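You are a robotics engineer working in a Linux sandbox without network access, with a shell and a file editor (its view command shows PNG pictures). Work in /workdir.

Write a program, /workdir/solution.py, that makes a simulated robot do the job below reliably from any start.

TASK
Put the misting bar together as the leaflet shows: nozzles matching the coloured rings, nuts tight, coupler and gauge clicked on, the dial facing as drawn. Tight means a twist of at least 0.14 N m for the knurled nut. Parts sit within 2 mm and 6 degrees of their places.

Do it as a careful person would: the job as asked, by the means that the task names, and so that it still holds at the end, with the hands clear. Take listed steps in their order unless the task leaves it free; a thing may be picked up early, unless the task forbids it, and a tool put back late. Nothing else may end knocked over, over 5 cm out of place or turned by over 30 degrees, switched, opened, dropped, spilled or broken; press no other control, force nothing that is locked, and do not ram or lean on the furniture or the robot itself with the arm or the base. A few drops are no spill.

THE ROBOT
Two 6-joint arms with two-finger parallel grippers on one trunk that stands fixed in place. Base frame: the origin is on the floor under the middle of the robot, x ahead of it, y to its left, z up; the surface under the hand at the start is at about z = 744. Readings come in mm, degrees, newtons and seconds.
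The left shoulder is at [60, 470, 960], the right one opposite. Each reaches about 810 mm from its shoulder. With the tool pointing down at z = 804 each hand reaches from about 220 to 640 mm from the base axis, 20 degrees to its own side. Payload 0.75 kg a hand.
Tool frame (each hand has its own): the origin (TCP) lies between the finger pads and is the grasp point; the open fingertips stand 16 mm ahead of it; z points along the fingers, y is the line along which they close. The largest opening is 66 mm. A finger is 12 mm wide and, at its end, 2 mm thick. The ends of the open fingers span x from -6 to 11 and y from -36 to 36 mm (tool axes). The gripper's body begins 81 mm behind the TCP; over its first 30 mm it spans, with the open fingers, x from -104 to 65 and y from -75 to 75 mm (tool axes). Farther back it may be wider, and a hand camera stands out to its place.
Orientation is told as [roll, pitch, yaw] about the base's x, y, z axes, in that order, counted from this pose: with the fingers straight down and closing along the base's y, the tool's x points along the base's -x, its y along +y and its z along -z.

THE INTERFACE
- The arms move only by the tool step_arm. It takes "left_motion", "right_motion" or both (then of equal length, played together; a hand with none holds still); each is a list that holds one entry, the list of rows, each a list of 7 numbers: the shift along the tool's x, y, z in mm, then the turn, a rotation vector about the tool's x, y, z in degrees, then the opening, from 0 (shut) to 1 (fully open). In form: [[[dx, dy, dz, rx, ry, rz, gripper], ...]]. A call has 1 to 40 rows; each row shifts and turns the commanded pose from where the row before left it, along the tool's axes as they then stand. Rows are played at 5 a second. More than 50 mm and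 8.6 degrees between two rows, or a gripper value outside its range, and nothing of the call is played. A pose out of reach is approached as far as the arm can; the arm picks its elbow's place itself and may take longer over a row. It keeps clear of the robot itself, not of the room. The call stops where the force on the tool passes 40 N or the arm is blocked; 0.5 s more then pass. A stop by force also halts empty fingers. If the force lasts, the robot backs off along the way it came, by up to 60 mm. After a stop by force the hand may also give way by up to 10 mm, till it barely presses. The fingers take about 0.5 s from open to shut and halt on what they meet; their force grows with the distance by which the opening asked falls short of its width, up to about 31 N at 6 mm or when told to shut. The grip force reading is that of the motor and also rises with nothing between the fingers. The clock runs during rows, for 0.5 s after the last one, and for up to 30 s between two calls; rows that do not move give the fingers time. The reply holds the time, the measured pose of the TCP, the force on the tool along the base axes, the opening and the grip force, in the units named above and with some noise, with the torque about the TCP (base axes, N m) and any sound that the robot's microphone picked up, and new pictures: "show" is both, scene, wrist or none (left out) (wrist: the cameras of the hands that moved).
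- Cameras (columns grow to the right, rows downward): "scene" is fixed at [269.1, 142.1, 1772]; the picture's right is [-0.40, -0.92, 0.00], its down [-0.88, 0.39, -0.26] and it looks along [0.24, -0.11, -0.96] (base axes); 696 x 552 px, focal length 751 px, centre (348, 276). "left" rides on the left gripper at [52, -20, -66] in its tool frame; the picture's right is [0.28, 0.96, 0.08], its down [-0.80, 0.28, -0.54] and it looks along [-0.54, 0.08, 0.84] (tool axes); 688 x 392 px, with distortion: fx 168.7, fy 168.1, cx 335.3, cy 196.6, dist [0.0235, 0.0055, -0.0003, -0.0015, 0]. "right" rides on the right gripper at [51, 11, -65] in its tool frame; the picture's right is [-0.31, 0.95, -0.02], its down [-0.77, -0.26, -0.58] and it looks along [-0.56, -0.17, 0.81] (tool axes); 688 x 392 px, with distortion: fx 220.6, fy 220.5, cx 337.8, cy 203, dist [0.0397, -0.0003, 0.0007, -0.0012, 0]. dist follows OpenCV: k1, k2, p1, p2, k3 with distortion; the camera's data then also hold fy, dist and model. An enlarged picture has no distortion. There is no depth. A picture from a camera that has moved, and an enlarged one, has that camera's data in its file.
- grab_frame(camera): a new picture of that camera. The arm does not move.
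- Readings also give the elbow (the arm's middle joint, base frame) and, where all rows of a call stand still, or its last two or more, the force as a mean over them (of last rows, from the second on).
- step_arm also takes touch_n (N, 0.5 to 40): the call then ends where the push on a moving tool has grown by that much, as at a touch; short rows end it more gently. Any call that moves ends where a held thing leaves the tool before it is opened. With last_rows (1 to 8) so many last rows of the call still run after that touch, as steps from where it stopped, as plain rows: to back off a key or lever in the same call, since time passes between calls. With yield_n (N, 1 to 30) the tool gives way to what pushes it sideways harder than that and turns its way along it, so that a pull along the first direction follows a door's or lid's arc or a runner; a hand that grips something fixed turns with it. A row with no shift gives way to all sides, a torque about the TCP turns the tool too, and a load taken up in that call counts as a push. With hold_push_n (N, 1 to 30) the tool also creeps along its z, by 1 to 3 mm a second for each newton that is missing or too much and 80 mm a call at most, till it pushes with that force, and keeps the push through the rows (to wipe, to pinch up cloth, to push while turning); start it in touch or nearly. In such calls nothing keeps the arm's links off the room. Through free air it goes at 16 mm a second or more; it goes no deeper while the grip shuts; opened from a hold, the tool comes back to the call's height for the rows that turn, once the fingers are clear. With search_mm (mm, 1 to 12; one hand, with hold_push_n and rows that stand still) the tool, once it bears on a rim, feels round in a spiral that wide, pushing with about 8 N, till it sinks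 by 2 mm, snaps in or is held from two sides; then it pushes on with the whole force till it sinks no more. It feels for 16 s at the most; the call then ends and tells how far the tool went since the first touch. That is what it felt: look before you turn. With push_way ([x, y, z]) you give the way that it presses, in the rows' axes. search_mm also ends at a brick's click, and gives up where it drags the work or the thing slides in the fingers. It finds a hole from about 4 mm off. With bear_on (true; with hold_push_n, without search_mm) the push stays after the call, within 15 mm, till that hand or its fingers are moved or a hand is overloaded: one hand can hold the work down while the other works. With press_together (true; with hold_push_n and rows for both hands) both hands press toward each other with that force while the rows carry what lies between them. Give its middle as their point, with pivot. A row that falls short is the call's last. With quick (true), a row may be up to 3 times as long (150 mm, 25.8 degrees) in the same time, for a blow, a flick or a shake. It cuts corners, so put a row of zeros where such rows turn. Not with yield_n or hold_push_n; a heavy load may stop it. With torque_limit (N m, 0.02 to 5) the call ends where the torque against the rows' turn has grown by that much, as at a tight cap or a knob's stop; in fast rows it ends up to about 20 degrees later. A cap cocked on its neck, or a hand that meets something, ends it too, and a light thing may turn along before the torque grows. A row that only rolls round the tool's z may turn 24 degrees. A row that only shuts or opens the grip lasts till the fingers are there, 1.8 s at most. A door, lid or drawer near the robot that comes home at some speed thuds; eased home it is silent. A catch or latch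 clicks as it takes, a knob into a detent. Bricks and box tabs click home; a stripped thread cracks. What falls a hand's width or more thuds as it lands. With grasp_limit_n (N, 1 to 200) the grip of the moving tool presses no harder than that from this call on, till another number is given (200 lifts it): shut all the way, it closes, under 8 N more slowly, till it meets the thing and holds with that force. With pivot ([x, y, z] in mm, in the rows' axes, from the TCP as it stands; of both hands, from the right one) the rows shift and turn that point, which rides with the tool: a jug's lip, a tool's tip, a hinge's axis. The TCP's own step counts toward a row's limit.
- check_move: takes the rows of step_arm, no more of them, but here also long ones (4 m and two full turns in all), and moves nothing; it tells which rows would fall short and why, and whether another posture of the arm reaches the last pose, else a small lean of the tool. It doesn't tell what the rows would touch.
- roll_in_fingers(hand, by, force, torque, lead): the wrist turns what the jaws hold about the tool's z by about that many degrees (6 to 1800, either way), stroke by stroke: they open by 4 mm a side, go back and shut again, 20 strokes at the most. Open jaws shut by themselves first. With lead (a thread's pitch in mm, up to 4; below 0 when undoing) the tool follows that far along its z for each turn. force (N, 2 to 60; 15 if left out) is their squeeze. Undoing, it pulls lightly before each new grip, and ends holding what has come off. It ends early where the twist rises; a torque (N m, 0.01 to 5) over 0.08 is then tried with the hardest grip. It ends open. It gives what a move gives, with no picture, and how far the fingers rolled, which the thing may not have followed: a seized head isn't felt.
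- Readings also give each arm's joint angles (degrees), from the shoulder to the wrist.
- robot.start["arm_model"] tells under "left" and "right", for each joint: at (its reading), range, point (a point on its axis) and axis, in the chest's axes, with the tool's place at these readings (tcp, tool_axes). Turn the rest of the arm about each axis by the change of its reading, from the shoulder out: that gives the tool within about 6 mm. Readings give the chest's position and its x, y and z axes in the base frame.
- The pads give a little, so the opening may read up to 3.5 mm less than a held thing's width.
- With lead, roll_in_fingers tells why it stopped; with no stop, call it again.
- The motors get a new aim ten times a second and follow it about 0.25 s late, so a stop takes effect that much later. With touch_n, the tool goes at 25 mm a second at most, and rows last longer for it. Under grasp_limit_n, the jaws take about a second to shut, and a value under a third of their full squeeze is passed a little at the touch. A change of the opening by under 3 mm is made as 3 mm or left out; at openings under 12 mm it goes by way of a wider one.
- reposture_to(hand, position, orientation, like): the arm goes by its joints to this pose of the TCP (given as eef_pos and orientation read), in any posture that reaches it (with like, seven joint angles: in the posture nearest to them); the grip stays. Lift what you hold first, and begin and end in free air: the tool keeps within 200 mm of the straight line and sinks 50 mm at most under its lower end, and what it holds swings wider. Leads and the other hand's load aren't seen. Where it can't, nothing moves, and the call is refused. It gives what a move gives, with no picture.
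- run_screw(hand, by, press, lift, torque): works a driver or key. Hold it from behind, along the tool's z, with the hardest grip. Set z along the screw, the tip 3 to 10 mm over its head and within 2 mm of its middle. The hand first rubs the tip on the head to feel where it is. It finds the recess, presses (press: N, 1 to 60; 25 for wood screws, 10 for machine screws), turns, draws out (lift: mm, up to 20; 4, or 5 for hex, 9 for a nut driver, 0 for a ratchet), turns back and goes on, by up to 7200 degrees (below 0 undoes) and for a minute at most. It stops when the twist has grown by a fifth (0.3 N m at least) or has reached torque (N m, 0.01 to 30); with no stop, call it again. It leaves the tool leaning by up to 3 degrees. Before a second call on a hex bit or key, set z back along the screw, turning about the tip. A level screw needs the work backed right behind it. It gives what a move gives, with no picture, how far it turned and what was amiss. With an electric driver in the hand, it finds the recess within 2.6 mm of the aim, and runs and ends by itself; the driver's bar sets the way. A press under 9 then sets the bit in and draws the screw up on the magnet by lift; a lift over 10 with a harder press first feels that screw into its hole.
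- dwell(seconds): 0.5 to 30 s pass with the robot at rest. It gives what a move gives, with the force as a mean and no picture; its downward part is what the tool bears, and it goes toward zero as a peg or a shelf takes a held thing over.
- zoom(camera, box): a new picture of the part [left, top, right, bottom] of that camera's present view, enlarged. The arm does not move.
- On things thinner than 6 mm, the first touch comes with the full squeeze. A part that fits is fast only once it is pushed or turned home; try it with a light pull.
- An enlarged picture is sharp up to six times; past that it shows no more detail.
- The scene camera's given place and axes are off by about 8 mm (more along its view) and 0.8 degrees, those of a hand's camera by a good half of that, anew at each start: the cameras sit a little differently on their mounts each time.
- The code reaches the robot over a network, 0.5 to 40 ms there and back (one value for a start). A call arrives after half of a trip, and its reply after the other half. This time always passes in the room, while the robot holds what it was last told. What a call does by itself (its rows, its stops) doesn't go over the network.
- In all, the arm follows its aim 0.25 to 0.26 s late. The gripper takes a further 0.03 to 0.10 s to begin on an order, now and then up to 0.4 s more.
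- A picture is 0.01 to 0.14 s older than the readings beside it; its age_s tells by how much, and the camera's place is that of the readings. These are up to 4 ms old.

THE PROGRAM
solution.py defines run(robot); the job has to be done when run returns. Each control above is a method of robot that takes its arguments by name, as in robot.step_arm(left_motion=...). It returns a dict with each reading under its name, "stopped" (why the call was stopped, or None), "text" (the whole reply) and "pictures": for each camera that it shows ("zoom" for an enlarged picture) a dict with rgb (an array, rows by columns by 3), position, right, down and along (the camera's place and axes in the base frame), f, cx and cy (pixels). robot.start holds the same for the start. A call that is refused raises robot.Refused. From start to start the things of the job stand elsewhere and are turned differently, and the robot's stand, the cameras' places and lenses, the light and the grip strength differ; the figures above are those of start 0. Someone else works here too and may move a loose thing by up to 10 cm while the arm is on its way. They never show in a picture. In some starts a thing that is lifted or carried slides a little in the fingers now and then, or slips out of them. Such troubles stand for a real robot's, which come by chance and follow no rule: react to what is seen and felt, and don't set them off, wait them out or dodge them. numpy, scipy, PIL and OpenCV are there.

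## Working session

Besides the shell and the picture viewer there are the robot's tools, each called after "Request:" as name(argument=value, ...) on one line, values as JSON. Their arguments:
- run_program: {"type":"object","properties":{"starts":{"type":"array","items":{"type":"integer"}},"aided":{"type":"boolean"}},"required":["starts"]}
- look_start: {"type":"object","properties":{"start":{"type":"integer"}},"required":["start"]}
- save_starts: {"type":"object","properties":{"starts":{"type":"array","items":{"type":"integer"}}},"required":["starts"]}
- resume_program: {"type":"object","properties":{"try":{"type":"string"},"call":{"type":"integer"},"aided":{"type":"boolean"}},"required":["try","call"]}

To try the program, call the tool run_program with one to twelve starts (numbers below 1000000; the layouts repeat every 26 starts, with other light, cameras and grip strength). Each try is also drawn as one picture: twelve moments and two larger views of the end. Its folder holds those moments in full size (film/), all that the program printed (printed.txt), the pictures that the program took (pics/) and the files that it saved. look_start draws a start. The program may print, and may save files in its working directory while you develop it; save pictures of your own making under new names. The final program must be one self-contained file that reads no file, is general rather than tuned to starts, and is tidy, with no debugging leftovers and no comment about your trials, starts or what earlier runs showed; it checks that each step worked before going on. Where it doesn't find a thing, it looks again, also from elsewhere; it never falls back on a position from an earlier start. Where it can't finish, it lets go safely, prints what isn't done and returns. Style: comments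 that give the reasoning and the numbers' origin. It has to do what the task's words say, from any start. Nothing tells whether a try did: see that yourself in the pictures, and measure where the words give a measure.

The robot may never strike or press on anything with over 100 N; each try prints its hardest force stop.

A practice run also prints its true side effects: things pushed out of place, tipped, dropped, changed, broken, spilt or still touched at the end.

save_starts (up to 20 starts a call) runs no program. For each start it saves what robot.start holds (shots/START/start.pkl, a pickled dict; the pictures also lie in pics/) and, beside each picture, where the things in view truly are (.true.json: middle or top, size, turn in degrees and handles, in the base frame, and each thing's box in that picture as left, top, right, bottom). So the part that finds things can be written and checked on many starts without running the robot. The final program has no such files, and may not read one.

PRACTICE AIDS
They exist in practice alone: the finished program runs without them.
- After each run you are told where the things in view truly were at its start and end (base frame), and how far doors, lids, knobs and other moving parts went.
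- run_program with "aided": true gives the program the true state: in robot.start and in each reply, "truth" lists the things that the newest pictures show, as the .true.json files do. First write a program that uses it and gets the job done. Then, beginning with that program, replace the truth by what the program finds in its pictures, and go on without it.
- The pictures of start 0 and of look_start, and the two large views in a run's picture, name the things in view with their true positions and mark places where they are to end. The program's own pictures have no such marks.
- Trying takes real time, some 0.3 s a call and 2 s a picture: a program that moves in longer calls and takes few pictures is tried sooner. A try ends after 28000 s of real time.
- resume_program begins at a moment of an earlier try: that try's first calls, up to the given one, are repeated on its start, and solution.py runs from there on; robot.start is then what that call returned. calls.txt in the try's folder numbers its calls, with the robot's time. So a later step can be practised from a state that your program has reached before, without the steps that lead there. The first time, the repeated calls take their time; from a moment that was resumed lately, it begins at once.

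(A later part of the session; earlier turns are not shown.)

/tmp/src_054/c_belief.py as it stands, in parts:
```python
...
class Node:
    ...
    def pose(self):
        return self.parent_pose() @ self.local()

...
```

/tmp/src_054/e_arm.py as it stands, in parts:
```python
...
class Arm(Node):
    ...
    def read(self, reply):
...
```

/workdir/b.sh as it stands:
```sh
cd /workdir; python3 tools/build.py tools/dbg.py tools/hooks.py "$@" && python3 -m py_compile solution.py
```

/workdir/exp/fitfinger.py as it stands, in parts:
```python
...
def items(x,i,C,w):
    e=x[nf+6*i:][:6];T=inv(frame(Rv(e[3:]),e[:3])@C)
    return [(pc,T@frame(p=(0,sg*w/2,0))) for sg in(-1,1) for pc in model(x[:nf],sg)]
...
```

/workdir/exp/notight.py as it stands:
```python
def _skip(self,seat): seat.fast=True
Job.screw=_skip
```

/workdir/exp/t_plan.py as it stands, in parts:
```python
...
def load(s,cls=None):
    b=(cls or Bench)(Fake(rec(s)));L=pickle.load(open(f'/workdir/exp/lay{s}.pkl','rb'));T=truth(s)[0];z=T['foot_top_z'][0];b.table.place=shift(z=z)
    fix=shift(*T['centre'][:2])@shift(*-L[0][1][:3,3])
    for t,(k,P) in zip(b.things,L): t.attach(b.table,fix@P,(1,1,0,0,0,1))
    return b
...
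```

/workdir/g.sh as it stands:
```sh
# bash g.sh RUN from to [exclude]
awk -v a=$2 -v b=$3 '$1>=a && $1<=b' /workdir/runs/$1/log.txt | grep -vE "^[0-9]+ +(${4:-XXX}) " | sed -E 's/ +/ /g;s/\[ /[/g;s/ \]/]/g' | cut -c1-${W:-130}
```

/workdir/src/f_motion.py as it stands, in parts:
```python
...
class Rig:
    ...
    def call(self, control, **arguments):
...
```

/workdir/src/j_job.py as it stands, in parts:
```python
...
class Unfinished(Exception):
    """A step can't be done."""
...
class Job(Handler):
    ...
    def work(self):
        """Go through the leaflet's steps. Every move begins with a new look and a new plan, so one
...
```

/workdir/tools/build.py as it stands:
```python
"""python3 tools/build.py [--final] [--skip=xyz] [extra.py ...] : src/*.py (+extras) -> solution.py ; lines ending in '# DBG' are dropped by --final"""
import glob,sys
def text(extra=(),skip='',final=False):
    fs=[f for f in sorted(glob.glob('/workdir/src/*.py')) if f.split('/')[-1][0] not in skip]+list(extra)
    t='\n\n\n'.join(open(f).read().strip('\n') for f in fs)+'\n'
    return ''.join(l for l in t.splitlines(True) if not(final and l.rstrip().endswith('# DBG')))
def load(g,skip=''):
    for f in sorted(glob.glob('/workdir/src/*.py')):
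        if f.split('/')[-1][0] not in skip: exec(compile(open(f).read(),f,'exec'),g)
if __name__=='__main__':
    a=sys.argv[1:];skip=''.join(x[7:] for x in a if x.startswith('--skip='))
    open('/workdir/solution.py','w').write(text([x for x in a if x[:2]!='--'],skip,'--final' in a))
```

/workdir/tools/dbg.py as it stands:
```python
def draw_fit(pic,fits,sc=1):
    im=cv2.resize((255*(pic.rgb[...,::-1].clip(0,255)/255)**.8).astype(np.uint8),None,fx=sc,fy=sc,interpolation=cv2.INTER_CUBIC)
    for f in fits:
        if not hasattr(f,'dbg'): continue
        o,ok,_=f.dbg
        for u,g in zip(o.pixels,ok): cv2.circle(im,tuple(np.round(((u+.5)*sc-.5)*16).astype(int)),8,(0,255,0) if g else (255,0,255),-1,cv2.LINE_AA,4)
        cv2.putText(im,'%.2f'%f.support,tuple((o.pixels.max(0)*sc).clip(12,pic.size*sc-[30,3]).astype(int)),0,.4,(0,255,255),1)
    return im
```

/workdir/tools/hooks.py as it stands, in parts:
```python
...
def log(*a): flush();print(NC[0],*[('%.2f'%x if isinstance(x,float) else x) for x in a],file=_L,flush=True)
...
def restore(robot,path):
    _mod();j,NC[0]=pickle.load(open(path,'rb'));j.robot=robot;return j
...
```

```bash
cd /workdir; cat > exp/t_far.py <<'E'
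import json,glob,numpy as np,collections
S=collections.defaultdict(dict)
for n in sorted(int(d.split('/')[1]) for d in glob.glob('shots/*') if d.split('/')[1].isdigit()):
    T={}
    for f in glob.glob(f'shots/{n}/pics/*.true.json'):
        for x in json.load(open(f))['things']:
            if any(k in x['name'] for k in('nut','nozzle','coupler','gauge','bar')) or x['name']=='strainer': T[tuple(x['centre'])]=x
    D=max(int(np.hypot(c[0]-60,abs(c[1])-470)) for c,k in T.items() if 'bar' not in k['name'])
    b=[k for k in T.values() if 'bar' in k['name']]
    if b: S[n%26].setdefault((*map(int,b[0]['centre'][:2]),int(b[0]['yaw'])),[]).append((n,D))
for l,v in S.items():
    if len(v)>1: print(l,[(k,len(x),x[-1][0],max(d for _,d in x)) for k,x in v.items()])
E
python3 exp/t_far.py
```

```text
0 [((537, 41, -95), 4, 1092, 689), ((484, -5, -95), 2, 1040, 678)]
2 [((557, -164, -86), 2, 54, 721), ((493, -19, -86), 1, 28, 667), ((548, -65, -86), 2, 1094, 689), ((493, -20, -86), 1, 1068, 667)]
5 [((461, -73, -76), 2, 1045, 593), ((511, -75, -76), 2, 1097, 634)]
7 [((490, 49, -90), 3, 1073, 713), ((490, 50, -90), 1, 1099, 713)]
9 [((528, 48, -94), 1, 9, 701), ((543, 248, -94), 1, 1049, 714), ((535, 148, -94), 1, 1075, 719)]
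10 [((501, 208, -97), 2, 1050, 673), ((502, 208, -97), 1, 1076, 673)]
16 [((471, 51, -89), 1, 16, 699), ((521, 53, -89), 2, 1082, 740)]
18 [((526, 38, -94), 1, 18, 697), ((476, 34, -94), 2, 1084, 661)]
23 [((547, 345, -89), 3, 1089, 783), ((506, 93, -89), 3, 1063, 692), ((502, 193, -89), 1, 127, 685)]
25 [((477, 91, -95), 1, 25, 642), ((525, 39, -95), 2, 1091, 712)]
```

```bash
cd /workdir && bash b.sh exp/notight.py
```

```text
(no output)
```

Request:
run_program(starts=[1049,54,1091,1063,127,1076,1081,1064,1092,1097,1077,1078])

```text
start 1049: the program ran to its end; ended at 1078 s after 613 calls; force stops 0; side effects: none; picture: runs/065_start1049/film.png
truly, at the start (base frame, mm): misting bar middle [543.0, 248.0, 770.0], turned -94.0 degrees; strainer middle [368.0, 403.0, 757.0], turned -1.0 degrees; red nozzle middle [405.0, 198.0, 748.0], turned 145.0 degrees; strainer middle [393.0, 245.0, 757.0], turned -38.0 degrees; yellow nozzle middle [322.0, 231.0, 748.0], turned 8.0 degrees; strainer middle [624.0, 320.0, 757.0], turned 140.0 degrees; green nozzle middle [645.0, 60.0, 748.0], turned 99.0 degrees; strainer middle [636.0, 251.0, 757.0], turned 95.0 degrees; green nozzle middle [447.0, 183.0, 748.0], turned -19.0 degrees; strainer middle [467.0, 326.0, 757.0], turned -84.0 degrees; yellow nozzle middle [350.0, 356.0, 748.0], turned 152.0 degrees; knurled nut middle [419.0, 3.0, 749.0], turned -93.0 degrees; knurled nut middle [404.0, -93.0, 749.0], turned -2.0 degrees; knurled nut middle [503.0, -97.0, 749.0], turned 4.0 degrees; knurled nut middle [368.0, 68.0, 749.0], turned -72.0 degrees; knurled nut middle [271.0, 3.0, 749.0], turned 149.0 degrees
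truly, at the end (base frame, mm): misting bar middle [533.0, 260.0, 770.0], turned -92.0 degrees; red nozzle middle [537.0, 380.0, 821.0], turned 54.0 degrees; yellow nozzle middle [535.0, 320.0, 821.0], turned -75.0 degrees; green nozzle middle [531.0, 200.0, 821.0], turned 47.0 degrees; green nozzle middle [533.0, 260.0, 821.0], turned -107.0 degrees; yellow nozzle middle [528.0, 140.0, 821.0], turned 118.0 degrees; knurled nut middle [533.0, 260.0, 813.0], turned -134.0 degrees; knurled nut middle [531.0, 200.0, 813.0], turned -40.0 degrees; knurled nut middle [528.0, 140.0, 813.0], turned 73.0 degrees; knurled nut middle [535.0, 320.0, 813.0], turned -165.0 degrees; knurled nut middle [538.0, 380.0, 813.0], turned 75.0 degrees; hose coupler middle [540.0, 448.0, 808.0], turned 45.0 degrees; pressure gauge middle [526.0, 72.0, 819.0], turned -87.0 degrees; strainer holder middle [424.0, 407.0, 748.0], turned -94.0 degrees; clementine middle [386.0, -680.0, 768.0], turned -103.0 degrees; clementine middle [381.0, -748.0, 768.0], turned 41.0 degrees
The misting bar is assembled.

start 54: the program ran to its end; ended at 958 s after 526 calls; force stops 0; side effects: none; picture: runs/065_start54/film.png
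truly, at the start (base frame, mm): misting bar middle [557.0, -164.0, 777.0], turned -86.0 degrees; strainer middle [625.0, 21.0, 763.0], turned 61.0 degrees; red nozzle middle [469.0, -533.0, 754.0], turned -116.0 degrees; strainer middle [462.0, -129.0, 763.0], turned -94.0 degrees; yellow nozzle middle [321.0, -60.0, 754.0], turned -106.0 degrees; strainer middle [462.0, -216.0, 763.0], turned -177.0 degrees; green nozzle middle [722.0, -348.0, 754.0], turned -23.0 degrees; strainer middle [341.0, -157.0, 763.0], turned 35.0 degrees; green nozzle middle [477.0, -171.0, 754.0], turned -157.0 degrees; strainer middle [349.0, -106.0, 763.0], turned 9.0 degrees; yellow nozzle middle [488.0, -460.0, 754.0], turned -37.0 degrees; knurled nut middle [398.0, -402.0, 755.0], turned 143.0 degrees; knurled nut middle [388.0, -217.0, 755.0], turned 21.0 degrees; knurled nut middle [651.0, -206.0, 755.0], turned -122.0 degrees; knurled nut middle [485.0, -348.0, 755.0], turned 11.0 degrees; knurled nut middle [322.0, -349.0, 755.0], turned 38.0 degrees
truly, at the end (base frame, mm): misting bar middle [554.0, -165.0, 777.0], turned -88.0 degrees; red nozzle middle [550.0, -45.0, 827.0], turned -102.0 degrees; yellow nozzle middle [557.0, -285.0, 827.0], turned 173.0 degrees; green nozzle middle [553.0, -165.0, 827.0], turned -56.0 degrees; green nozzle middle [555.0, -225.0, 827.0], turned -179.0 degrees; yellow nozzle middle [552.0, -106.0, 827.0], turned -56.0 degrees; knurled nut middle [550.0, -45.0, 820.0], turned 134.0 degrees; knurled nut middle [555.0, -225.0, 820.0], turned 78.0 degrees; knurled nut middle [552.0, -105.0, 819.0], turned -61.0 degrees; knurled nut middle [557.0, -285.0, 819.0], turned -77.0 degrees; knurled nut middle [554.0, -165.0, 819.0], turned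 -77.0 degrees; hose coupler middle [549.0, 23.0, 814.0], turned 1.0 degrees; pressure gauge middle [559.0, -353.0, 825.0], turned -88.0 degrees
The misting bar is assembled.

start 1091: the program ran to its end; ended at 1329 s after 708 calls; force stops 0; side effects: none; picture: runs/065_start1091/film.png
truly, at the start (base frame, mm): misting bar middle [525.0, 39.0, 782.0], turned -95.0 degrees; strainer middle [477.0, 300.0, 768.0], turned -19.0 degrees; red nozzle middle [617.0, 26.0, 759.0], turned 134.0 degrees; strainer middle [446.0, 197.0, 768.0], turned -108.0 degrees; yellow nozzle middle [296.0, -191.0, 759.0], turned 97.0 degrees; strainer middle [389.0, -86.0, 768.0], turned -96.0 degrees; green nozzle middle [303.0, 232.0, 759.0], turned -59.0 degrees; strainer middle [599.0, 300.0, 768.0], turned -42.0 degrees; green nozzle middle [357.0, -406.0, 759.0], turned -43.0 degrees; strainer middle [410.0, -171.0, 768.0], turned 153.0 degrees; yellow nozzle middle [319.0, -250.0, 759.0], turned 140.0 degrees; knurled nut middle [405.0, 24.0, 760.0], turned 173.0 degrees; knurled nut middle [306.0, 310.0, 760.0], turned 139.0 degrees; knurled nut middle [356.0, -115.0, 760.0], turned 138.0 degrees; knurled nut middle [448.0, -243.0, 760.0], turned -73.0 degrees; knurled nut middle [426.0, -70.0, 760.0], turned 173.0 degrees
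truly, at the end (base frame, mm): misting bar middle [503.0, 38.0, 782.0], turned -92.0 degrees; red nozzle middle [508.0, 157.0, 832.0], turned 80.0 degrees; yellow nozzle middle [504.0, 97.0, 832.0], turned 109.0 degrees; green nozzle middle [500.0, -22.0, 832.0], turned -177.0 degrees; green nozzle middle [503.0, 37.0, 832.0], turned 144.0 degrees; yellow nozzle middle [497.0, -82.0, 832.0], turned 76.0 degrees; knurled nut middle [505.0, 98.0, 824.0], turned 117.0 degrees; knurled nut middle [507.0, 157.0, 825.0], turned 79.0 degrees; knurled nut middle [498.0, -82.0, 824.0], turned -165.0 degrees; knurled nut middle [500.0, -22.0, 824.0], turned -27.0 degrees; knurled nut middle [503.0, 38.0, 824.0], turned 160.0 degrees; hose coupler middle [510.0, 225.0, 819.0], turned 83.0 degrees; pressure gauge middle [495.0, -150.0, 830.0], turned -92.0 degrees; strainer holder middle [392.0, 185.0, 760.0], turned -92.0 degrees
The misting bar is assembled.

start 1063: the program ran to its end; ended at 786 s after 439 calls; force stops 0; side effects: none; picture: runs/065_start1063/film.png
truly, at the start (base frame, mm): misting bar middle [506.0, 93.0, 771.0], turned -89.0 degrees; strainer middle [662.0, 307.0, 758.0], turned 37.0 degrees; red nozzle middle [371.0, -171.0, 749.0], turned -24.0 degrees; strainer middle [337.0, 382.0, 758.0], turned -131.0 degrees; yellow nozzle middle [264.0, -95.0, 749.0], turned -53.0 degrees; strainer middle [423.0, 204.0, 758.0], turned -159.0 degrees; green nozzle middle [357.0, 109.0, 749.0], turned -26.0 degrees; strainer middle [587.0, 24.0, 758.0], turned 180.0 degrees; green nozzle middle [256.0, 328.0, 749.0], turned -50.0 degrees; strainer middle [411.0, 26.0, 758.0], turned -10.0 degrees; yellow nozzle middle [360.0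, -102.0, 749.0], turned 72.0 degrees; knurled nut middle [385.0, -224.0, 750.0], turned 178.0 degrees; knurled nut middle [661.0, -233.0, 750.0], turned -171.0 degrees; knurled nut middle [306.0, -13.0, 750.0], turned 115.0 degrees; knurled nut middle [496.0, -211.0, 750.0], turned -22.0 degrees; hose coupler middle [634.0, 82.0, 752.0], turned 112.0 degrees
truly, at the end (base frame, mm): misting bar middle [504.0, 95.0, 771.0], turned -88.0 degrees; red nozzle middle [500.0, 215.0, 822.0], turned -51.0 degrees; yellow nozzle middle [502.0, 154.0, 822.0], turned -26.0 degrees; green nozzle middle [504.0, 95.0, 822.0], turned -67.0 degrees; green nozzle middle [506.0, 35.0, 822.0], turned 62.0 degrees; yellow nozzle middle [508.0, -25.0, 822.0], turned 120.0 degrees; knurled nut middle [500.0, 215.0, 814.0], turned 18.0 degrees; knurled nut middle [506.0, 35.0, 814.0], turned -120.0 degrees; knurled nut middle [504.0, 95.0, 814.0], turned -150.0 degrees; knurled nut middle [502.0, 155.0, 814.0], turned 27.0 degrees; knurled nut middle [508.0, -25.0, 814.0], turned 24.0 degrees; hose coupler middle [271.0, -44.0, 752.0], turned -44.0 degrees; pressure gauge middle [636.0, -59.0, 751.0], turned 93.0 degrees; strainer holder middle [379.0, 275.0, 749.0], turned -106.0 degrees
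Stopped: a coupler is out of reach.
Not done: coupler at -188 mm is missing, gauge at 188 mm is missing.

start 127: the program ran to its end; ended at 1056 s after 564 calls; force stops 0; side effects: none; picture: runs/065_start127/film.png
truly, at the start (base frame, mm): misting bar middle [502.0, 193.0, 769.0], turned -89.0 degrees; strainer middle [658.0, 407.0, 756.0], turned 37.0 degrees; red nozzle middle [367.0, -71.0, 747.0], turned -24.0 degrees; strainer middle [333.0, 482.0, 756.0], turned -131.0 degrees; yellow nozzle middle [260.0, 5.0, 747.0], turned -53.0 degrees; strainer middle [419.0, 304.0, 756.0], turned -159.0 degrees; green nozzle middle [354.0, 209.0, 747.0], turned -26.0 degrees; strainer middle [584.0, 124.0, 756.0], turned 180.0 degrees; green nozzle middle [253.0, 428.0, 747.0], turned -50.0 degrees; strainer middle [407.0, 126.0, 756.0], turned -10.0 degrees; yellow nozzle middle [356.0, -2.0, 747.0], turned 72.0 degrees; knurled nut middle [260.0, 227.0, 748.0], turned 107.0 degrees; knurled nut middle [381.0, -124.0, 748.0], turned 178.0 degrees; knurled nut middle [657.0, -133.0, 748.0], turned -171.0 degrees; knurled nut middle [303.0, 87.0, 748.0], turned 115.0 degrees; knurled nut middle [492.0, -111.0, 748.0], turned -22.0 degrees
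truly, at the end (base frame, mm): misting bar middle [496.0, 194.0, 769.0], turned -87.0 degrees; red nozzle middle [489.0, 314.0, 820.0], turned -54.0 degrees; yellow nozzle middle [492.0, 254.0, 820.0], turned -141.0 degrees; green nozzle middle [496.0, 194.0, 820.0], turned -129.0 degrees; green nozzle middle [499.0, 135.0, 820.0], turned 93.0 degrees; yellow nozzle middle [502.0, 75.0, 820.0], turned 15.0 degrees; knurled nut middle [489.0, 314.0, 812.0], turned 39.0 degrees; knurled nut middle [499.0, 134.0, 812.0], turned 151.0 degrees; knurled nut middle [502.0, 75.0, 812.0], turned -157.0 degrees; knurled nut middle [492.0, 254.0, 812.0], turned 20.0 degrees; knurled nut middle [496.0, 194.0, 812.0], turned 30.0 degrees; hose coupler middle [486.0, 382.0, 806.0], turned 108.0 degrees; pressure gauge middle [506.0, 7.0, 818.0], turned -86.0 degrees; strainer holder middle [375.0, 375.0, 747.0], turned -106.0 degrees; clementine middle [449.0, -747.0, 767.0], turned -96.0 degrees
The misting bar is assembled.

start 1076: the program ran to its end; ended at 1211 s after 656 calls; force stops 0; side effects: none; picture: runs/065_start1076/film.png
truly, at the start (base frame, mm): misting bar middle [502.0, 208.0, 772.0], turned -97.0 degrees; strainer middle [573.0, 98.0, 759.0], turned 158.0 degrees; red nozzle middle [411.0, -71.0, 750.0], turned 128.0 degrees; strainer middle [619.0, 327.0, 759.0], turned 74.0 degrees; yellow nozzle middle [450.0, -170.0, 750.0], turned 69.0 degrees; strainer middle [331.0, 328.0, 759.0], turned 169.0 degrees; green nozzle middle [394.0, 93.0, 750.0], turned 121.0 degrees; strainer middle [499.0, 518.0, 759.0], turned 32.0 degrees; green nozzle middle [382.0, 60.0, 750.0], turned 146.0 degrees; strainer middle [305.0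, 258.0, 759.0], turned 143.0 degrees; yellow nozzle middle [337.0, 124.0, 750.0], turned -100.0 degrees; knurled nut middle [380.0, -177.0, 751.0], turned 16.0 degrees; knurled nut middle [596.0, 62.0, 751.0], turned -87.0 degrees; knurled nut middle [278.0, 18.0, 751.0], turned 29.0 degrees; knurled nut middle [596.0, 268.0, 751.0], turned -73.0 degrees; knurled nut middle [582.0, 407.0, 751.0], turned -84.0 degrees
truly, at the end (base frame, mm): misting bar middle [496.0, 209.0, 772.0], turned -95.0 degrees; red nozzle middle [506.0, 329.0, 823.0], turned 90.0 degrees; yellow nozzle middle [486.0, 90.0, 823.0], turned 135.0 degrees; green nozzle middle [496.0, 210.0, 823.0], turned -4.0 degrees; green nozzle middle [491.0, 150.0, 823.0], turned 57.0 degrees; yellow nozzle middle [501.0, 269.0, 823.0], turned 162.0 degrees; knurled nut middle [486.0, 90.0, 815.0], turned 73.0 degrees; knurled nut middle [491.0, 150.0, 815.0], turned -177.0 degrees; knurled nut middle [506.0, 329.0, 815.0], turned -69.0 degrees; knurled nut middle [501.0, 269.0, 815.0], turned -140.0 degrees; knurled nut middle [496.0, 209.0, 815.0], turned -178.0 degrees; hose coupler middle [512.0, 397.0, 809.0], turned 73.0 degrees; pressure gauge middle [481.0, 22.0, 821.0], turned -95.0 degrees; strainer holder middle [418.0, 410.0, 750.0], turned -95.0 degrees; clementine middle [381.0, -713.0, 770.0], turned -102.0 degrees; clementine middle [448.0, -717.0, 770.0], turned -140.0 degrees
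The misting bar is assembled.

start 1081: the program ran to its end; ended at 1129 s after 638 calls; force stops 0; side effects: none; picture: runs/065_start1081/film.png
truly, at the start (base frame, mm): misting bar middle [585.0, 147.0, 776.0], turned 94.0 degrees; strainer middle [557.0, 388.0, 763.0], turned -86.0 degrees; red nozzle middle [365.0, 428.0, 754.0], turned -33.0 degrees; strainer middle [362.0, 338.0, 763.0], turned 74.0 degrees; yellow nozzle middle [408.0, -232.0, 754.0], turned 31.0 degrees; strainer middle [422.0, 111.0, 763.0], turned 78.0 degrees; green nozzle middle [327.0, 185.0, 754.0], turned -125.0 degrees; strainer middle [490.0, 280.0, 763.0], turned -98.0 degrees; green nozzle middle [478.0, 88.0, 754.0], turned 23.0 degrees; strainer middle [418.0, 31.0, 763.0], turned 156.0 degrees; yellow nozzle middle [437.0, -89.0, 754.0], turned 48.0 degrees; knurled nut middle [361.0, 22.0, 755.0], turned 55.0 degrees; knurled nut middle [581.0, -156.0, 755.0], turned 178.0 degrees; knurled nut middle [453.0, -152.0, 755.0], turned -176.0 degrees; knurled nut middle [381.0, 124.0, 755.0], turned 24.0 degrees; knurled nut middle [294.0, 48.0, 755.0], turned 138.0 degrees
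truly, at the end (base frame, mm): misting bar middle [586.0, 149.0, 776.0], turned 96.0 degrees; red nozzle middle [598.0, 29.0, 827.0], turned -169.0 degrees; yellow nozzle middle [573.0, 268.0, 827.0], turned 0.0 degrees; green nozzle middle [579.0, 209.0, 827.0], turned -149.0 degrees; green nozzle middle [585.0, 149.0, 827.0], turned -9.0 degrees; yellow nozzle middle [592.0, 89.0, 827.0], turned 56.0 degrees; knurled nut middle [579.0, 208.0, 819.0], turned 122.0 degrees; knurled nut middle [598.0, 29.0, 819.0], turned 162.0 degrees; knurled nut middle [592.0, 89.0, 819.0], turned 171.0 degrees; knurled nut middle [586.0, 149.0, 819.0], turned -32.0 degrees; knurled nut middle [573.0, 268.0, 819.0], turned 63.0 degrees; hose coupler middle [605.0, -38.0, 814.0], turned -165.0 degrees; pressure gauge middle [566.0, 336.0, 825.0], turned 96.0 degrees; strainer holder middle [439.0, 272.0, 754.0], turned -92.0 degrees
The misting bar is assembled.

start 1064: the program ran to its end; ended at 1190 s after 645 calls; force stops 0; side effects: none; picture: runs/065_start1064/film.png
truly, at the start (base frame, mm): misting bar middle [576.0, 168.0, 780.0], turned 91.0 degrees; strainer middle [414.0, 93.0, 766.0], turned -133.0 degrees; red nozzle middle [419.0, -120.0, 757.0], turned 93.0 degrees; strainer middle [520.0, 390.0, 766.0], turned -129.0 degrees; yellow nozzle middle [463.0, -67.0, 757.0], turned -133.0 degrees; strainer middle [432.0, 450.0, 766.0], turned -180.0 degrees; green nozzle middle [335.0, 132.0, 757.0], turned -42.0 degrees; strainer middle [416.0, 419.0, 766.0], turned -137.0 degrees; green nozzle middle [389.0, 144.0, 757.0], turned 26.0 degrees; strainer middle [326.0, 192.0, 766.0], turned -146.0 degrees; yellow nozzle middle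 [406.0, -241.0, 757.0], turned 147.0 degrees; knurled nut middle [477.0, 11.0, 758.0], turned -145.0 degrees; knurled nut middle [410.0, 10.0, 758.0], turned -119.0 degrees; knurled nut middle [464.0, -308.0, 758.0], turned 70.0 degrees; knurled nut middle [311.0, 410.0, 758.0], turned 137.0 degrees; knurled nut middle [486.0, -211.0, 758.0], turned 34.0 degrees
truly, at the end (base frame, mm): misting bar middle [578.0, 170.0, 780.0], turned 93.0 degrees; red nozzle middle [583.0, 51.0, 830.0], turned 96.0 degrees; yellow nozzle middle [580.0, 110.0, 830.0], turned -151.0 degrees; green nozzle middle [575.0, 230.0, 830.0], turned -67.0 degrees; green nozzle middle [578.0, 170.0, 830.0], turned -3.0 degrees; yellow nozzle middle [573.0, 290.0, 830.0], turned -119.0 degrees; knurled nut middle [578.0, 170.0, 823.0], turned -164.0 degrees; knurled nut middle [575.0, 230.0, 822.0], turned -98.0 degrees; knurled nut middle [581.0, 110.0, 822.0], turned 47.0 degrees; knurled nut middle [573.0, 290.0, 822.0], turned -108.0 degrees; knurled nut middle [584.0, 50.0, 822.0], turned 86.0 degrees; hose coupler middle [587.0, -18.0, 817.0], turned -179.0 degrees; pressure gauge middle [570.0, 358.0, 828.0], turned 93.0 degrees; strainer holder middle [457.0, 244.0, 758.0], turned -86.0 degrees
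The misting bar is assembled.

start 1092: the program ran to its end; ended at 1021 s after 554 calls; force stops 0; side effects: none; picture: runs/065_start1092/film.png
truly, at the start (base frame, mm): misting bar middle [537.0, 41.0, 776.0], turned -95.0 degrees; strainer middle [406.0, 421.0, 762.0], turned -83.0 degrees; red nozzle middle [379.0, 61.0, 753.0], turned 150.0 degrees; strainer middle [586.0, 341.0, 762.0], turned 46.0 degrees; yellow nozzle middle [586.0, -237.0, 753.0], turned -91.0 degrees; strainer middle [613.0, 58.0, 762.0], turned 168.0 degrees; green nozzle middle [333.0, 250.0, 753.0], turned 146.0 degrees; strainer middle [321.0, 125.0, 762.0], turned -40.0 degrees; green nozzle middle [605.0, -86.0, 753.0], turned -84.0 degrees; strainer middle [420.0, 21.0, 762.0], turned 142.0 degrees; yellow nozzle middle [320.0, 54.0, 753.0], turned -11.0 degrees; knurled nut middle [312.0, -73.0, 755.0], turned 142.0 degrees; knurled nut middle [406.0, -102.0, 755.0], turned 23.0 degrees; knurled nut middle [446.0, -310.0, 755.0], turned -175.0 degrees; knurled nut middle [368.0, -250.0, 755.0], turned -49.0 degrees; knurled nut middle [485.0, 287.0, 755.0], turned 136.0 degrees
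truly, at the end (base frame, mm): misting bar middle [537.0, 41.0, 776.0], turned -95.0 degrees; red nozzle middle [548.0, 161.0, 826.0], turned 107.0 degrees; yellow nozzle middle [526.0, -78.0, 826.0], turned -61.0 degrees; green nozzle middle [537.0, 41.0, 826.0], turned 69.0 degrees; green nozzle middle [531.0, -18.0, 826.0], turned -100.0 degrees; yellow nozzle middle [542.0, 101.0, 826.0], turned -49.0 degrees; knurled nut middle [542.0, 101.0, 819.0], turned 168.0 degrees; knurled nut middle [537.0, 41.0, 819.0], turned -1.0 degrees; knurled nut middle [526.0, -78.0, 819.0], turned -129.0 degrees; knurled nut middle [531.0, -18.0, 819.0], turned -73.0 degrees; knurled nut middle [548.0, 161.0, 819.0], turned 90.0 degrees; hose coupler middle [554.0, 229.0, 813.0], turned 102.0 degrees; pressure gauge middle [520.0, -146.0, 824.0], turned -95.0 degrees; strainer holder middle [407.0, 209.0, 754.0], turned -94.0 degrees
The misting bar is assembled.

start 1097: the program ran to its end; ended at 1069 s after 566 calls; force stops 0; side effects: none; picture: runs/065_start1097/film.png
truly, at the start (base frame, mm): misting bar middle [511.0, -75.0, 782.0], turned -76.0 degrees; strainer middle [312.0, -421.0, 768.0], turned 51.0 degrees; red nozzle middle [435.0, 165.0, 759.0], turned -58.0 degrees; strainer middle [390.0, 316.0, 768.0], turned -128.0 degrees; yellow nozzle middle [613.0, -170.0, 759.0], turned -11.0 degrees; strainer middle [394.0, 265.0, 768.0], turned 20.0 degrees; green nozzle middle [671.0, -359.0, 759.0], turned -124.0 degrees; strainer middle [352.0, -261.0, 768.0], turned 51.0 degrees; green nozzle middle [309.0, 129.0, 759.0], turned 161.0 degrees; strainer middle [599.0, -136.0, 768.0], turned -81.0 degrees; yellow nozzle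 middle [402.0, -246.0, 759.0], turned -155.0 degrees; knurled nut middle [587.0, -443.0, 760.0], turned -165.0 degrees; knurled nut middle [612.0, -308.0, 760.0], turned 147.0 degrees; knurled nut middle [427.0, -161.0, 760.0], turned 128.0 degrees; knurled nut middle [472.0, -371.0, 760.0], turned 63.0 degrees; knurled nut middle [333.0, -115.0, 760.0], turned -71.0 degrees
truly, at the end (base frame, mm): misting bar middle [503.0, -49.0, 782.0], turned -77.0 degrees; red nozzle middle [475.0, 68.0, 832.0], turned 4.0 degrees; yellow nozzle middle [489.0, 10.0, 832.0], turned -23.0 degrees; green nozzle middle [517.0, -107.0, 832.0], turned -178.0 degrees; green nozzle middle [503.0, -50.0, 832.0], turned -121.0 degrees; yellow nozzle middle [530.0, -165.0, 832.0], turned -138.0 degrees; knurled nut middle [517.0, -107.0, 824.0], turned -101.0 degrees; knurled nut middle [503.0, -49.0, 824.0], turned -140.0 degrees; knurled nut middle [530.0, -166.0, 824.0], turned 172.0 degrees; knurled nut middle [489.0, 9.0, 824.0], turned 86.0 degrees; knurled nut middle [475.0, 68.0, 824.0], turned -88.0 degrees; hose coupler middle [460.0, 134.0, 819.0], turned 66.0 degrees; pressure gauge middle [546.0, -232.0, 830.0], turned -77.0 degrees
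The misting bar is assembled.

start 1077: the program ran to its end; ended at 1032 s after 565 calls; force stops 0; side effects: none; picture: runs/065_start1077/film.png
truly, at the start (base frame, mm): misting bar middle [514.0, -76.0, 766.0], turned -102.0 degrees; strainer middle [354.0, -57.0, 753.0], turned 24.0 degrees; red nozzle middle [567.0, -302.0, 744.0], turned -141.0 degrees; yellow nozzle middle [297.0, 68.0, 744.0], turned -52.0 degrees; strainer middle [589.0, 180.0, 753.0], turned 89.0 degrees; green nozzle middle [563.0, -474.0, 744.0], turned 28.0 degrees; strainer middle [651.0, 171.0, 753.0], turned 57.0 degrees; green nozzle middle [330.0, -311.0, 744.0], turned 101.0 degrees; strainer middle [323.0, 105.0, 753.0], turned -120.0 degrees; yellow nozzle middle [641.0, -345.0, 744.0], turned 180.0 degrees; knurled nut middle [393.0, -184.0, 745.0], turned 138.0 degrees; knurled nut middle [474.0, 173.0, 745.0], turned 124.0 degrees; knurled nut middle [406.0, -250.0, 745.0], turned -125.0 degrees; knurled nut middle [411.0, -548.0, 745.0], turned 171.0 degrees; knurled nut middle [451.0, -387.0, 745.0], turned 104.0 degrees; hose coupler middle [542.0, -412.0, 747.0], turned -31.0 degrees
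truly, at the end (base frame, mm): misting bar middle [513.0, -78.0, 766.0], turned -104.0 degrees; red nozzle middle [541.0, 38.0, 817.0], turned 155.0 degrees; yellow nozzle middle [486.0, -195.0, 817.0], turned 166.0 degrees; green nozzle middle [500.0, -137.0, 817.0], turned -59.0 degrees; green nozzle middle [513.0, -79.0, 817.0], turned -153.0 degrees; yellow nozzle middle [527.0, -20.0, 817.0], turned -136.0 degrees; knurled nut middle [485.0, -195.0, 809.0], turned 29.0 degrees; knurled nut middle [542.0, 38.0, 809.0], turned 80.0 degrees; knurled nut middle [499.0, -137.0, 809.0], turned 151.0 degrees; knurled nut middle [528.0, -20.0, 809.0], turned 179.0 degrees; knurled nut middle [513.0, -78.0, 809.0], turned 100.0 degrees; hose coupler middle [558.0, 104.0, 803.0], turned 27.0 degrees; pressure gauge middle [469.0, -261.0, 815.0], turned -103.0 degrees
The misting bar is assembled.

start 1078: the program ran to its end; ended at 1193 s after 659 calls; force stops 0; side effects: none; picture: runs/065_start1078/film.png
truly, at the start (base frame, mm): misting bar middle [544.0, 101.0, 762.0], turned -83.0 degrees; strainer middle [467.0, 43.0, 749.0], turned 28.0 degrees; red nozzle middle [401.0, 21.0, 740.0], turned 4.0 degrees; strainer middle [537.0, 340.0, 749.0], turned -93.0 degrees; yellow nozzle middle [367.0, 170.0, 740.0], turned -85.0 degrees; strainer middle [531.0, 442.0, 749.0], turned 111.0 degrees; green nozzle middle [592.0, -217.0, 740.0], turned 140.0 degrees; strainer middle [451.0, -15.0, 749.0], turned 159.0 degrees; green nozzle middle [531.0, -200.0, 740.0], turned -164.0 degrees; strainer middle [369.0, 124.0, 749.0], turned 149.0 degrees; yellow nozzle middle [483.0, -301.0, 740.0], turned 89.0 degrees; knurled nut middle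 [335.0, -343.0, 741.0], turned -72.0 degrees; knurled nut middle [356.0, -11.0, 741.0], turned -120.0 degrees; knurled nut middle [681.0, -203.0, 741.0], turned 72.0 degrees; knurled nut middle [703.0, -144.0, 741.0], turned 94.0 degrees; knurled nut middle [306.0, -193.0, 741.0], turned -9.0 degrees
truly, at the end (base frame, mm): misting bar middle [542.0, 103.0, 762.0], turned -81.0 degrees; red nozzle middle [523.0, 222.0, 813.0], turned -1.0 degrees; yellow nozzle middle [533.0, 163.0, 813.0], turned -120.0 degrees; green nozzle middle [552.0, 44.0, 813.0], turned 122.0 degrees; green nozzle middle [542.0, 103.0, 813.0], turned 161.0 degrees; yellow nozzle middle [562.0, -15.0, 813.0], turned 75.0 degrees; knurled nut middle [523.0, 222.0, 805.0], turned 22.0 degrees; knurled nut middle [532.0, 162.0, 805.0], turned -102.0 degrees; knurled nut middle [562.0, -15.0, 805.0], turned 101.0 degrees; knurled nut middle [552.0, 44.0, 805.0], turned 85.0 degrees; knurled nut middle [542.0, 103.0, 805.0], turned -3.0 degrees; hose coupler middle [512.0, 289.0, 799.0], turned 91.0 degrees; pressure gauge middle [573.0, -82.0, 811.0], turned -79.0 degrees; strainer holder middle [432.0, 219.0, 740.0], turned -89.0 degrees
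The misting bar is assembled.
```

```bash
cd /workdir; W=130 bash g.sh 065_start1063 405 999 'land|sink' | tail -16; W=120 bash g.sh 065_start1049 575 999 'land|sink' | tail -17;  python3 tools/summ.py 065 330 | grep -v "^==" | cut -c1-330
```

```text
412 SAVED p30
412 LEG coupler [644. 61.2] left cost 4.2 to -188 lean [40.4 50.]
416 see left bar0.74/155 lea1.00/31 gau1.00/22 cou0.87/154
419 landed 0 [0.2 0.1 0.1 -0.1 -0.5 -0.1]
421 took coupler 25.10 25.60
425 see left bar0.96/291 lea0.80/395 rac1.00/30 gau0.87/125
426 see left cou0.35/130
426 slid coupler 0.35 0.70 [-1.5 -0.5 1.2 4.8 18.6 1.8]
426 see left cou0.70/134
426 far from plan [0.1 9.6 -5.6 -18.6 -1.4 -0.3]
426 ROOM a coupler is out of reach 7.78 [17.3 10.]
426 UNFINISHED a coupler is out of reach
430 see left 
431 see left cou0.88/123
434 landed 0 [0.3 -1. 0.6 -0.3 0. -0.1]
438 see left rac1.00/14 cou0.96/148
576 inserted gauge 188 0.18
579 see left bar0.97/887 lea0.90/375
580 see left gau0.99/173
580 seated True [0.4 0. 0.1 0. -0.1 -0.8]
580 SAVED p33
583 see right bar0.92/818 lea0.98/248 rac0.97/574
584 dial -1.00 166.66 168.11
587 see left bar0.98/582 lea1.00/137
590 landed 0 [0.7 -0.1 -0.7 -0.1 -0.2 0.2]
592 took bar 24.80 25.60
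596 see right bar0.96/223 lea1.00/224 rac0.99/284 gau1.00/49
599 landed 0 [1. 1.1 1.3 0.8 -0.5 0.2]
601 took gauge 37.70 38.80
602 press 12 [-7.3 -10.1 8.5] [0. 0. 0. 0. 0. 0.]
603 press 18 [-2.6 -4.3 12.5] [-2.4 -1.3 1.1 -0.6 1.3 -0.3]
604 TEXT step_arm heard: snap
342 TEXT step_arm heard: thud ; 345 unseated yellow nozzle 120 ; 356 ROOM a yellow nozzle is out of reach 6.56 [40. 0.] ; 491 snap@22 ; 497 ROOM a gauge is out of reach 10.39 [-34.6 20.] ; 584 dial -1.00 166.66 168.11 ; 604 snap@18
84 inserted strainer 60 2.76 ; 426 slid coupler 0.35 0.70 [-1.5 -0.5 1.2 4.8 18.6 1.8] ; 426 far from plan [0.1 9.6 -5.6 -18.6 -1.4 -0.3] ; 426 ROOM a coupler is out of reach 7.78 [17.3 10.] ; 426 UNFINISHED a coupler is out of reach
48 inserted strainer 120 2.19 ; 74 inserted strainer 0 2.45 ; 149 inserted strainer -120 2.92 ; 267 took yellow nozzle 15.80 13.50 ; 470 inserted coupler -188 10.85 ; 497 inserted coupler -188 10.76 ; 554 snap@26 ; 615 dial 1.00 37.87 185.60 ; 637 snap@18
13 gone nut [645.9 -43.7 744.7] ; 156 inserted strainer -60 4.14 ; 416 gone coupler [537.4 -196.7 754.2] ; 481 snap@22 ; 487 LEG gauge [593.4 -34.6] right cost 17.7 to [271.8 11.8 756.2] lean [46. 46.3] ; 502 slid gauge 0.23 0.80 [4.2 -15.5 -5.7 -15.2 0.6 -14.5] ; 503 TEXT step_arm right hand out of reach, approached as far as t
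43 inserted strainer 60 20.53 ; 75 gone strainer [584.8 172.8 732.5] ; 75 gone nut [469.4 166.6 732.5] ; 104 gone nut [461.5 163.1 733.9] ; 112 gone strainer [636.2 165.1 739.] ; 129 gone yellow nozzle [633.4 -352.6 734.1] ; 148 inserted strainer -60 2.75 ; 181 gone yellow nozzle [629.3 -343.1 744.7] ; 252 landed 1 [2.9 0.5 4. 0
72 inserted strainer -60 4.45 ; 154 inserted strainer 120 3.48 ; 176 inserted red nozzle -120 5.83 ; 243 unseated yellow nozzle -60 ; 254 reseated yellow nozzle -60 ; 392 landed 1 [1.9 2.3 2. 0.5 -0.3 0.1] ; 416 unseated red nozzle -120 ; 577 snap@18 ; 632 dial -1.00 149.72 180.50 ; 651 snap@18
134 inserted strainer -60 2.91 ; 254 inserted red nozzle -120 6.15 ; 303 landed 1 [2.4 2.1 3. 0.2 -0.1 -0.1] ; 306 landed 2 [1.7 2.7 -0.9 0.7 -0.4 -0.4] ; 547 snap@22 ; 606 dial 1.00 38.58 177.78 ; 630 snap@18
74 inserted strainer -120 2.10 ; 243 ROOM a red nozzle is out of reach 6.94 [-40. 0.] ; 299 TEXT step_arm heard: thud ; 302 unseated yellow nozzle -60 ; 302 unseated green nozzle 0 ; 302 unseated green nozzle 60 ; 386 ROOM a green nozzle is out of reach 8.38 [17.3 10.] ; 398 ROOM a green nozzle is out of reach 8.33 [17.3 -10.] ;
18 gone strainer [587.7 341.6 744.9] ; 73 inserted strainer 120 2.55 ; 379 gone nut [407.6 -103. 744.3] ; 472 snap@22 ; 526 dial -1.00 190.54 183.61 ; 546 snap@18
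15 gone nut [299.9 -264.6 750.] ; 210 gone green nozzle [313.7 126.6 749.3] ; 480 snap@22 ; 487 TEXT step_arm heard: thud ; 499 gone bar [513.3 -77.5 749.] ; 539 dial -1.00 186.22 200.44 ; 558 snap@18
7 gone gauge [593.6 32.7 750.4] ; 302 gone nut [303.8 86.2 735.8] ; 406 inserted nut 0 2.13 ; 458 snap@26 ; 464 LEG gauge [599.4 39.2] left cost 20.5 to [331.8 -16.8 750.5] lean [46.3 46.3] ; 475 slid gauge 0.35 0.91 [5. 11.4 -6.7 10.6 2. 12.3] ; 534 dial -1.00 185.26 200.43 ; 555 snap@22
305 gone nut [320.7 -352.3 745.3] ; 399 took coupler 0.00 46.20 ; 447 snap@22 ; 498 dial -1.00 169.16 180.24 ; 518 snap@22
```

```bash
cd /workdir && W=100 bash g.sh 065_start1049 334 343 'see|land'; echo; W=100 bash g.sh 065_start1091 291 300 'see|land'; echo;  W=100 bash g.sh 065_start1097 476 499 'land'; grep -l "416 unseated" runs/065*/log.txt; W=100 bash g.sh 065_start1078 401 416 'see|land'
```

```text
335 landed 0 [0.3 -0.6 -0.2 0.4 0.6 0.2]
336 sink [-1. 0.8 27.1 -0.2 -0.2 -0.2] [1.3 -1.9 4.9] [0.3 0. 1.8]
337 sink [-0.9 0.6 22. -0.2 -0.2 -0.1] [1.7 -2.4 5.4] [-0.1 0.4 0.8]
338 sink [-0.2 0.3 19.4 -0.3 -0.3 -0.1] [1.4 -2.7 3.6] [-1. 0.3 1.7]
339 sink [0.6 -0.2 15.2 -0.3 -0.4 0.] [0.5 -2.7 3.2] [1.3 0.1 2.1]
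340 sink [0.9 -1.3 11.1 -0.3 -0.5 -0.1] [-0.3 -1.7 2.9] [2. -0.6 1.7]
341 sink [-1. -0.6 6.2 -0.3 -0.5 -0.3] [1.5 0.4 3.2] [2.4 -0.9 2.]
342 TEXT step_arm heard: thud
342 sink [-1.6 0.7 0.2 -0.3 -0.2 -0.3] [2.8 -0.3 4.7] [-3.9 0.8 2.1]
342 inserted nut 0 0.18

292 landed 0 [0.8 0.9 -0.1 -0.2 -0.4 -0.]
293 sink [-0.1 -0.3 30.7 0.2 0.3 0.] [1.8 1.7 2.3] [1.9 -2.1 1.8]
294 sink [-0.8 1.1 24.3 0.2 0.3 0.] [2.1 0.9 4.3] [2.9 -2.1 2.1]
295 sink [-0.5 1. 21.1 0.2 0.4 0.] [2.1 0.6 3.] [1.5 -1.7 2.2]
296 sink [-0. 0.6 16.1 0.2 0.3 0.] [0.4 -1. 3.5] [2.3 -1.5 2.3]
297 sink [-0.8 0.4 11.4 0.2 0.4 0.] [0.6 -1.2 3.7] [0.9 -0.7 2.2]
298 sink [-1.1 1. 6.5 0.3 0.5 0.] [1.5 -2. 4.1] [-0.7 0. 1.6]
299 TEXT step_arm heard: thud
299 sink [-1.3 1. -0.3 0.6 0.7 0.1] [2.4 -2.7 6.4] [-4.6 3.7 2.3]
299 inserted nut -120 -0.26

476 took coupler 24.80 25.60
477 press 12 [1.9 -2.8 9.4] [0. 0. 0. 0. 0. 0.]
478 press 18 [0. -1.2 14.5] [-0.1 0.1 0.1 0.1 0. -0.]
479 press 22 [-4.2 4.2 22.6] [-0.4 0.1 0.3 0.3 0.3 -0.]
480 TEXT step_arm heard: snap
486 SAVED p32
486 LEG gauge [493.6 -525.4] right cost 10.7 to [325. -115. 749.] lean [54.1 54.1]
487 TEXT step_arm heard: thud
491 see right gau0.82/201
494 landed 0 [-0.1 0.6 0.1 -0.1 -0.1 -0.]
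496 took gauge 37.50 38.80
499 see right bar0.39/464
499 gone bar [513.3 -77.5 749.]
499 see right rac0.98/409
runs/065_start1078/log.txt
407 landed 0 [1.3 -2.9 2.4 -0.5 0.1 -0.5]
411 landed 1 [0.5 -1. 0.7 0.3 0.2 0.1]
413 took nut 30.40 31.60
416 unseated red nozzle -120
```

```bash
cd /workdir && cat > exp/t_sink2.py <<'E'
import glob,re,sys,numpy as np
np.set_printoptions(precision=1,suppress=True,linewidth=200)
out=[]
for r in sys.argv[1:]:
  for d in sorted(glob.glob('runs/%s_start*'%r)):
    L=open(d+'/log.txt').read().split('\n');S=[];el=0;th=0
    for l in L:
        v=np.array(re.findall(r'-?\d+\.\d*',l),float)
        if ' land ' in l: el=v[-1];S=[];th=0;side=1 if 'left' in l else -1
        if ' sink ' in l: S.append(v[:3])
        if 'thud' in l: th=1
        if 'inserted nut' in l and S and S[-1][2]<3:
            S=np.array(S);r_=np.hypot(S[:,0],S[:,1]);k=np.where(S[:,2]>3.5)[0][-1]
            u=np.array([.72,-side*.69]);e=np.array([np.interp(2.5,S[::-1,2],S[::-1,i]) for i in (0,1)])
            out.append((el,S[k,2],r_[k],np.hypot(*e),r_[-1],th,abs(e@u),abs(e[0]*u[1]-e[1]*u[0])))
a=np.array(out);print(len(a),'rms radial, tangential',np.sqrt((a[:,6:]**2).mean(0)).round(2).tolist())
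for lo,hi in((0,.5),(.5,.8),(.8,1.1),(1.1,1.5),(1.5,9)):
    b=a[(a[:,2]>=lo)&(a[:,2]<hi)];print(lo,hi,len(b),'at2.5',np.sort(b[:,3])[::-1][:9],'thuds',b[:,5].sum())
print(a[a[:,5]>0])
E
python3 exp/t_sink2.py 054 057 065
cat > exp/x18.py <<'E'
def run(robot):
    j=restore(robot,SRC);call=Rig.call;last=[None];n0=NC[0]
    def show(self,c,**o):
        r=call(self,c,**o)
        if c not in('zoom','grab_frame'):
            t=sum([(lambda t:t['things'] if isinstance(t,dict) else t)(robot.grab_frame(camera=cam)['truth']) for cam in CAMS],[])
            v=sorted({(x['name'][0],*map(int,x['centre']),int(x['yaw']),x['tilt']) for x in t if x['name'] in NAMES})
            if v!=last[0]: print(NC[0],[(int(h.pose()[2,3]),int(h.width)) for h in j.hands],v)
            last[0]=v
        if NC[0]>n0+MAXC: raise Unfinished()
        return r
    Rig.call=show
    with contextlib.suppress(Unfinished): j.work()
E
cat > exp/cfg.py <<'E'
SRC='/workdir/runs/065_start1049/p33.pkl';NAMES=('misting bar','pressure gauge');CAMS=('right','left');MAXC=60
E
bash b.sh exp/cfg.py exp/notight.py exp/x18.py
```

```text
179 rms radial, tangential [0.74, 0.4]
0 0.5 44 at2.5 [1.  0.9 0.8 0.8 0.7 0.7 0.7 0.7 0.6] thuds 0.0
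0.5 0.8 44 at2.5 [1.4 1.1 0.9 0.9 0.8 0.8 0.7 0.7 0.7] thuds 0.0
0.8 1.1 40 at2.5 [1.8 1.2 1.2 1.1 1.1 1.  0.9 0.9 0.9] thuds 0.0
1.1 1.5 33 at2.5 [2.4 1.6 1.4 1.4 1.4 1.3 1.3 1.3 1.3] thuds 2.0
1.5 9 18 at2.5 [2.4 2.  1.9 1.8 1.8 1.8 1.8 1.7 1.7] thuds 0.0
[[72.   6.2  1.2  1.4  1.7  1.   1.1  0.8]
 [58.4  6.5  1.5  1.6  1.6  1.   1.6  0.1]]
```

Request:
resume_program(try="065_start1049", call=580, aided=true)

```text
start 1049: the program ran to its end; ended at 1068 s after 85 calls; force stops 0; side effects: mb gauge is still touched; picture: runs/066_start1049/film.png
truly, at the start (base frame, mm): misting bar middle [543.0, 248.0, 770.0], turned -94.0 degrees; strainer middle [368.0, 403.0, 757.0], turned -1.0 degrees; red nozzle middle [405.0, 198.0, 748.0], turned 145.0 degrees; strainer middle [393.0, 245.0, 757.0], turned -38.0 degrees; yellow nozzle middle [322.0, 231.0, 748.0], turned 8.0 degrees; strainer middle [624.0, 320.0, 757.0], turned 140.0 degrees; green nozzle middle [645.0, 60.0, 748.0], turned 99.0 degrees; strainer middle [636.0, 251.0, 757.0], turned 95.0 degrees; green nozzle middle [447.0, 183.0, 748.0], turned -19.0 degrees; strainer middle [467.0, 326.0, 757.0], turned -84.0 degrees; yellow nozzle middle [350.0, 356.0, 748.0], turned 152.0 degrees; knurled nut middle [419.0, 3.0, 749.0], turned -93.0 degrees; knurled nut middle [404.0, -93.0, 749.0], turned -2.0 degrees; knurled nut middle [503.0, -97.0, 749.0], turned 4.0 degrees; knurled nut middle [368.0, 68.0, 749.0], turned -72.0 degrees; knurled nut middle [271.0, 3.0, 749.0], turned 149.0 degrees
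truly, at the end (base frame, mm): misting bar middle [531.0, 261.0, 770.0], turned -92.0 degrees; red nozzle middle [535.0, 380.0, 821.0], turned 54.0 degrees; yellow nozzle middle [533.0, 320.0, 821.0], turned -74.0 degrees; green nozzle middle [530.0, 201.0, 821.0], turned 47.0 degrees; green nozzle middle [531.0, 260.0, 821.0], turned -107.0 degrees; yellow nozzle middle [528.0, 141.0, 821.0], turned 118.0 degrees; knurled nut middle [531.0, 261.0, 813.0], turned -134.0 degrees; knurled nut middle [530.0, 201.0, 813.0], turned -40.0 degrees; knurled nut middle [528.0, 141.0, 813.0], turned 73.0 degrees; knurled nut middle [533.0, 321.0, 813.0], turned -165.0 degrees; knurled nut middle [535.0, 381.0, 813.0], turned 75.0 degrees; hose coupler middle [537.0, 449.0, 808.0], turned 46.0 degrees; pressure gauge middle [526.0, 73.0, 819.0], turned -88.0 degrees; strainer holder middle [424.0, 407.0, 748.0], turned -94.0 degrees; leaflet middle [798.0, 203.0, 871.0], turned -87.0 degrees
581 [(1047, 52), (1046, 24)] [('m', 533, 260, 770, -92, 0)]
611 [(843, 39), (866, 52)] [('m', 531, 261, 770, -92, 0)]
```

```bash
cd /workdir && W=130 bash g.sh 066_start1049 580 999 'land' | tail -12; ls runs/066_start1049/pics | tail -24 | tr '\n' ' '; ls runs/066_start1049/pics/*true* 2>/dev/null | wc -l; cat runs/066_start1049/printed.txt
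```

```text
583 see right bar0.92/800 lea0.99/272 rac0.98/571
584 dial -1.00 165.97 167.72
587 see left bar1.00/454 lea0.80/361 rac0.92/257
590 landed 0 [0.2 0.2 -0.3 0. -0.3 0.3]
592 took bar 24.30 25.60
596 see right bar0.97/241 lea0.99/226 rac0.99/283 gau0.93/49
599 landed 0 [0.1 0.6 -0.9 0.2 0.2 0.2]
601 took gauge 37.30 38.80
602 press 12 [1.2 3.5 8.2] [0. 0. 0. 0. 0. 0.]
603 press 18 [-1.4 -1.3 11.] [-1. -0.6 0.1 -0.4 0.7 0.1]
604 press 22 [-5.2 -7. 16.9] [-1.9 -1.9 1.1 -1. 1.1 -0.2]
605 TEXT step_arm heard: snap
705_right.json 705_right.png 706_left.json 706_left.png 709_right.json 709_right.png 710_left.json 710_left.png 712_right.json 712_right.png 713_left.json 713_left.png 715_right.json 715_right.png 716_left.json 716_left.png 718_right.json 718_right.png 719_left.json 719_left.png 721_right.json 721_right.png 722_left.json 722_left.png 0
581 [(1047, 52), (1046, 24)] [('m', 533, 260, 770, -92, 0)]
611 [(843, 39), (866, 52)] [('m', 531, 261, 770, -92, 0)]
```

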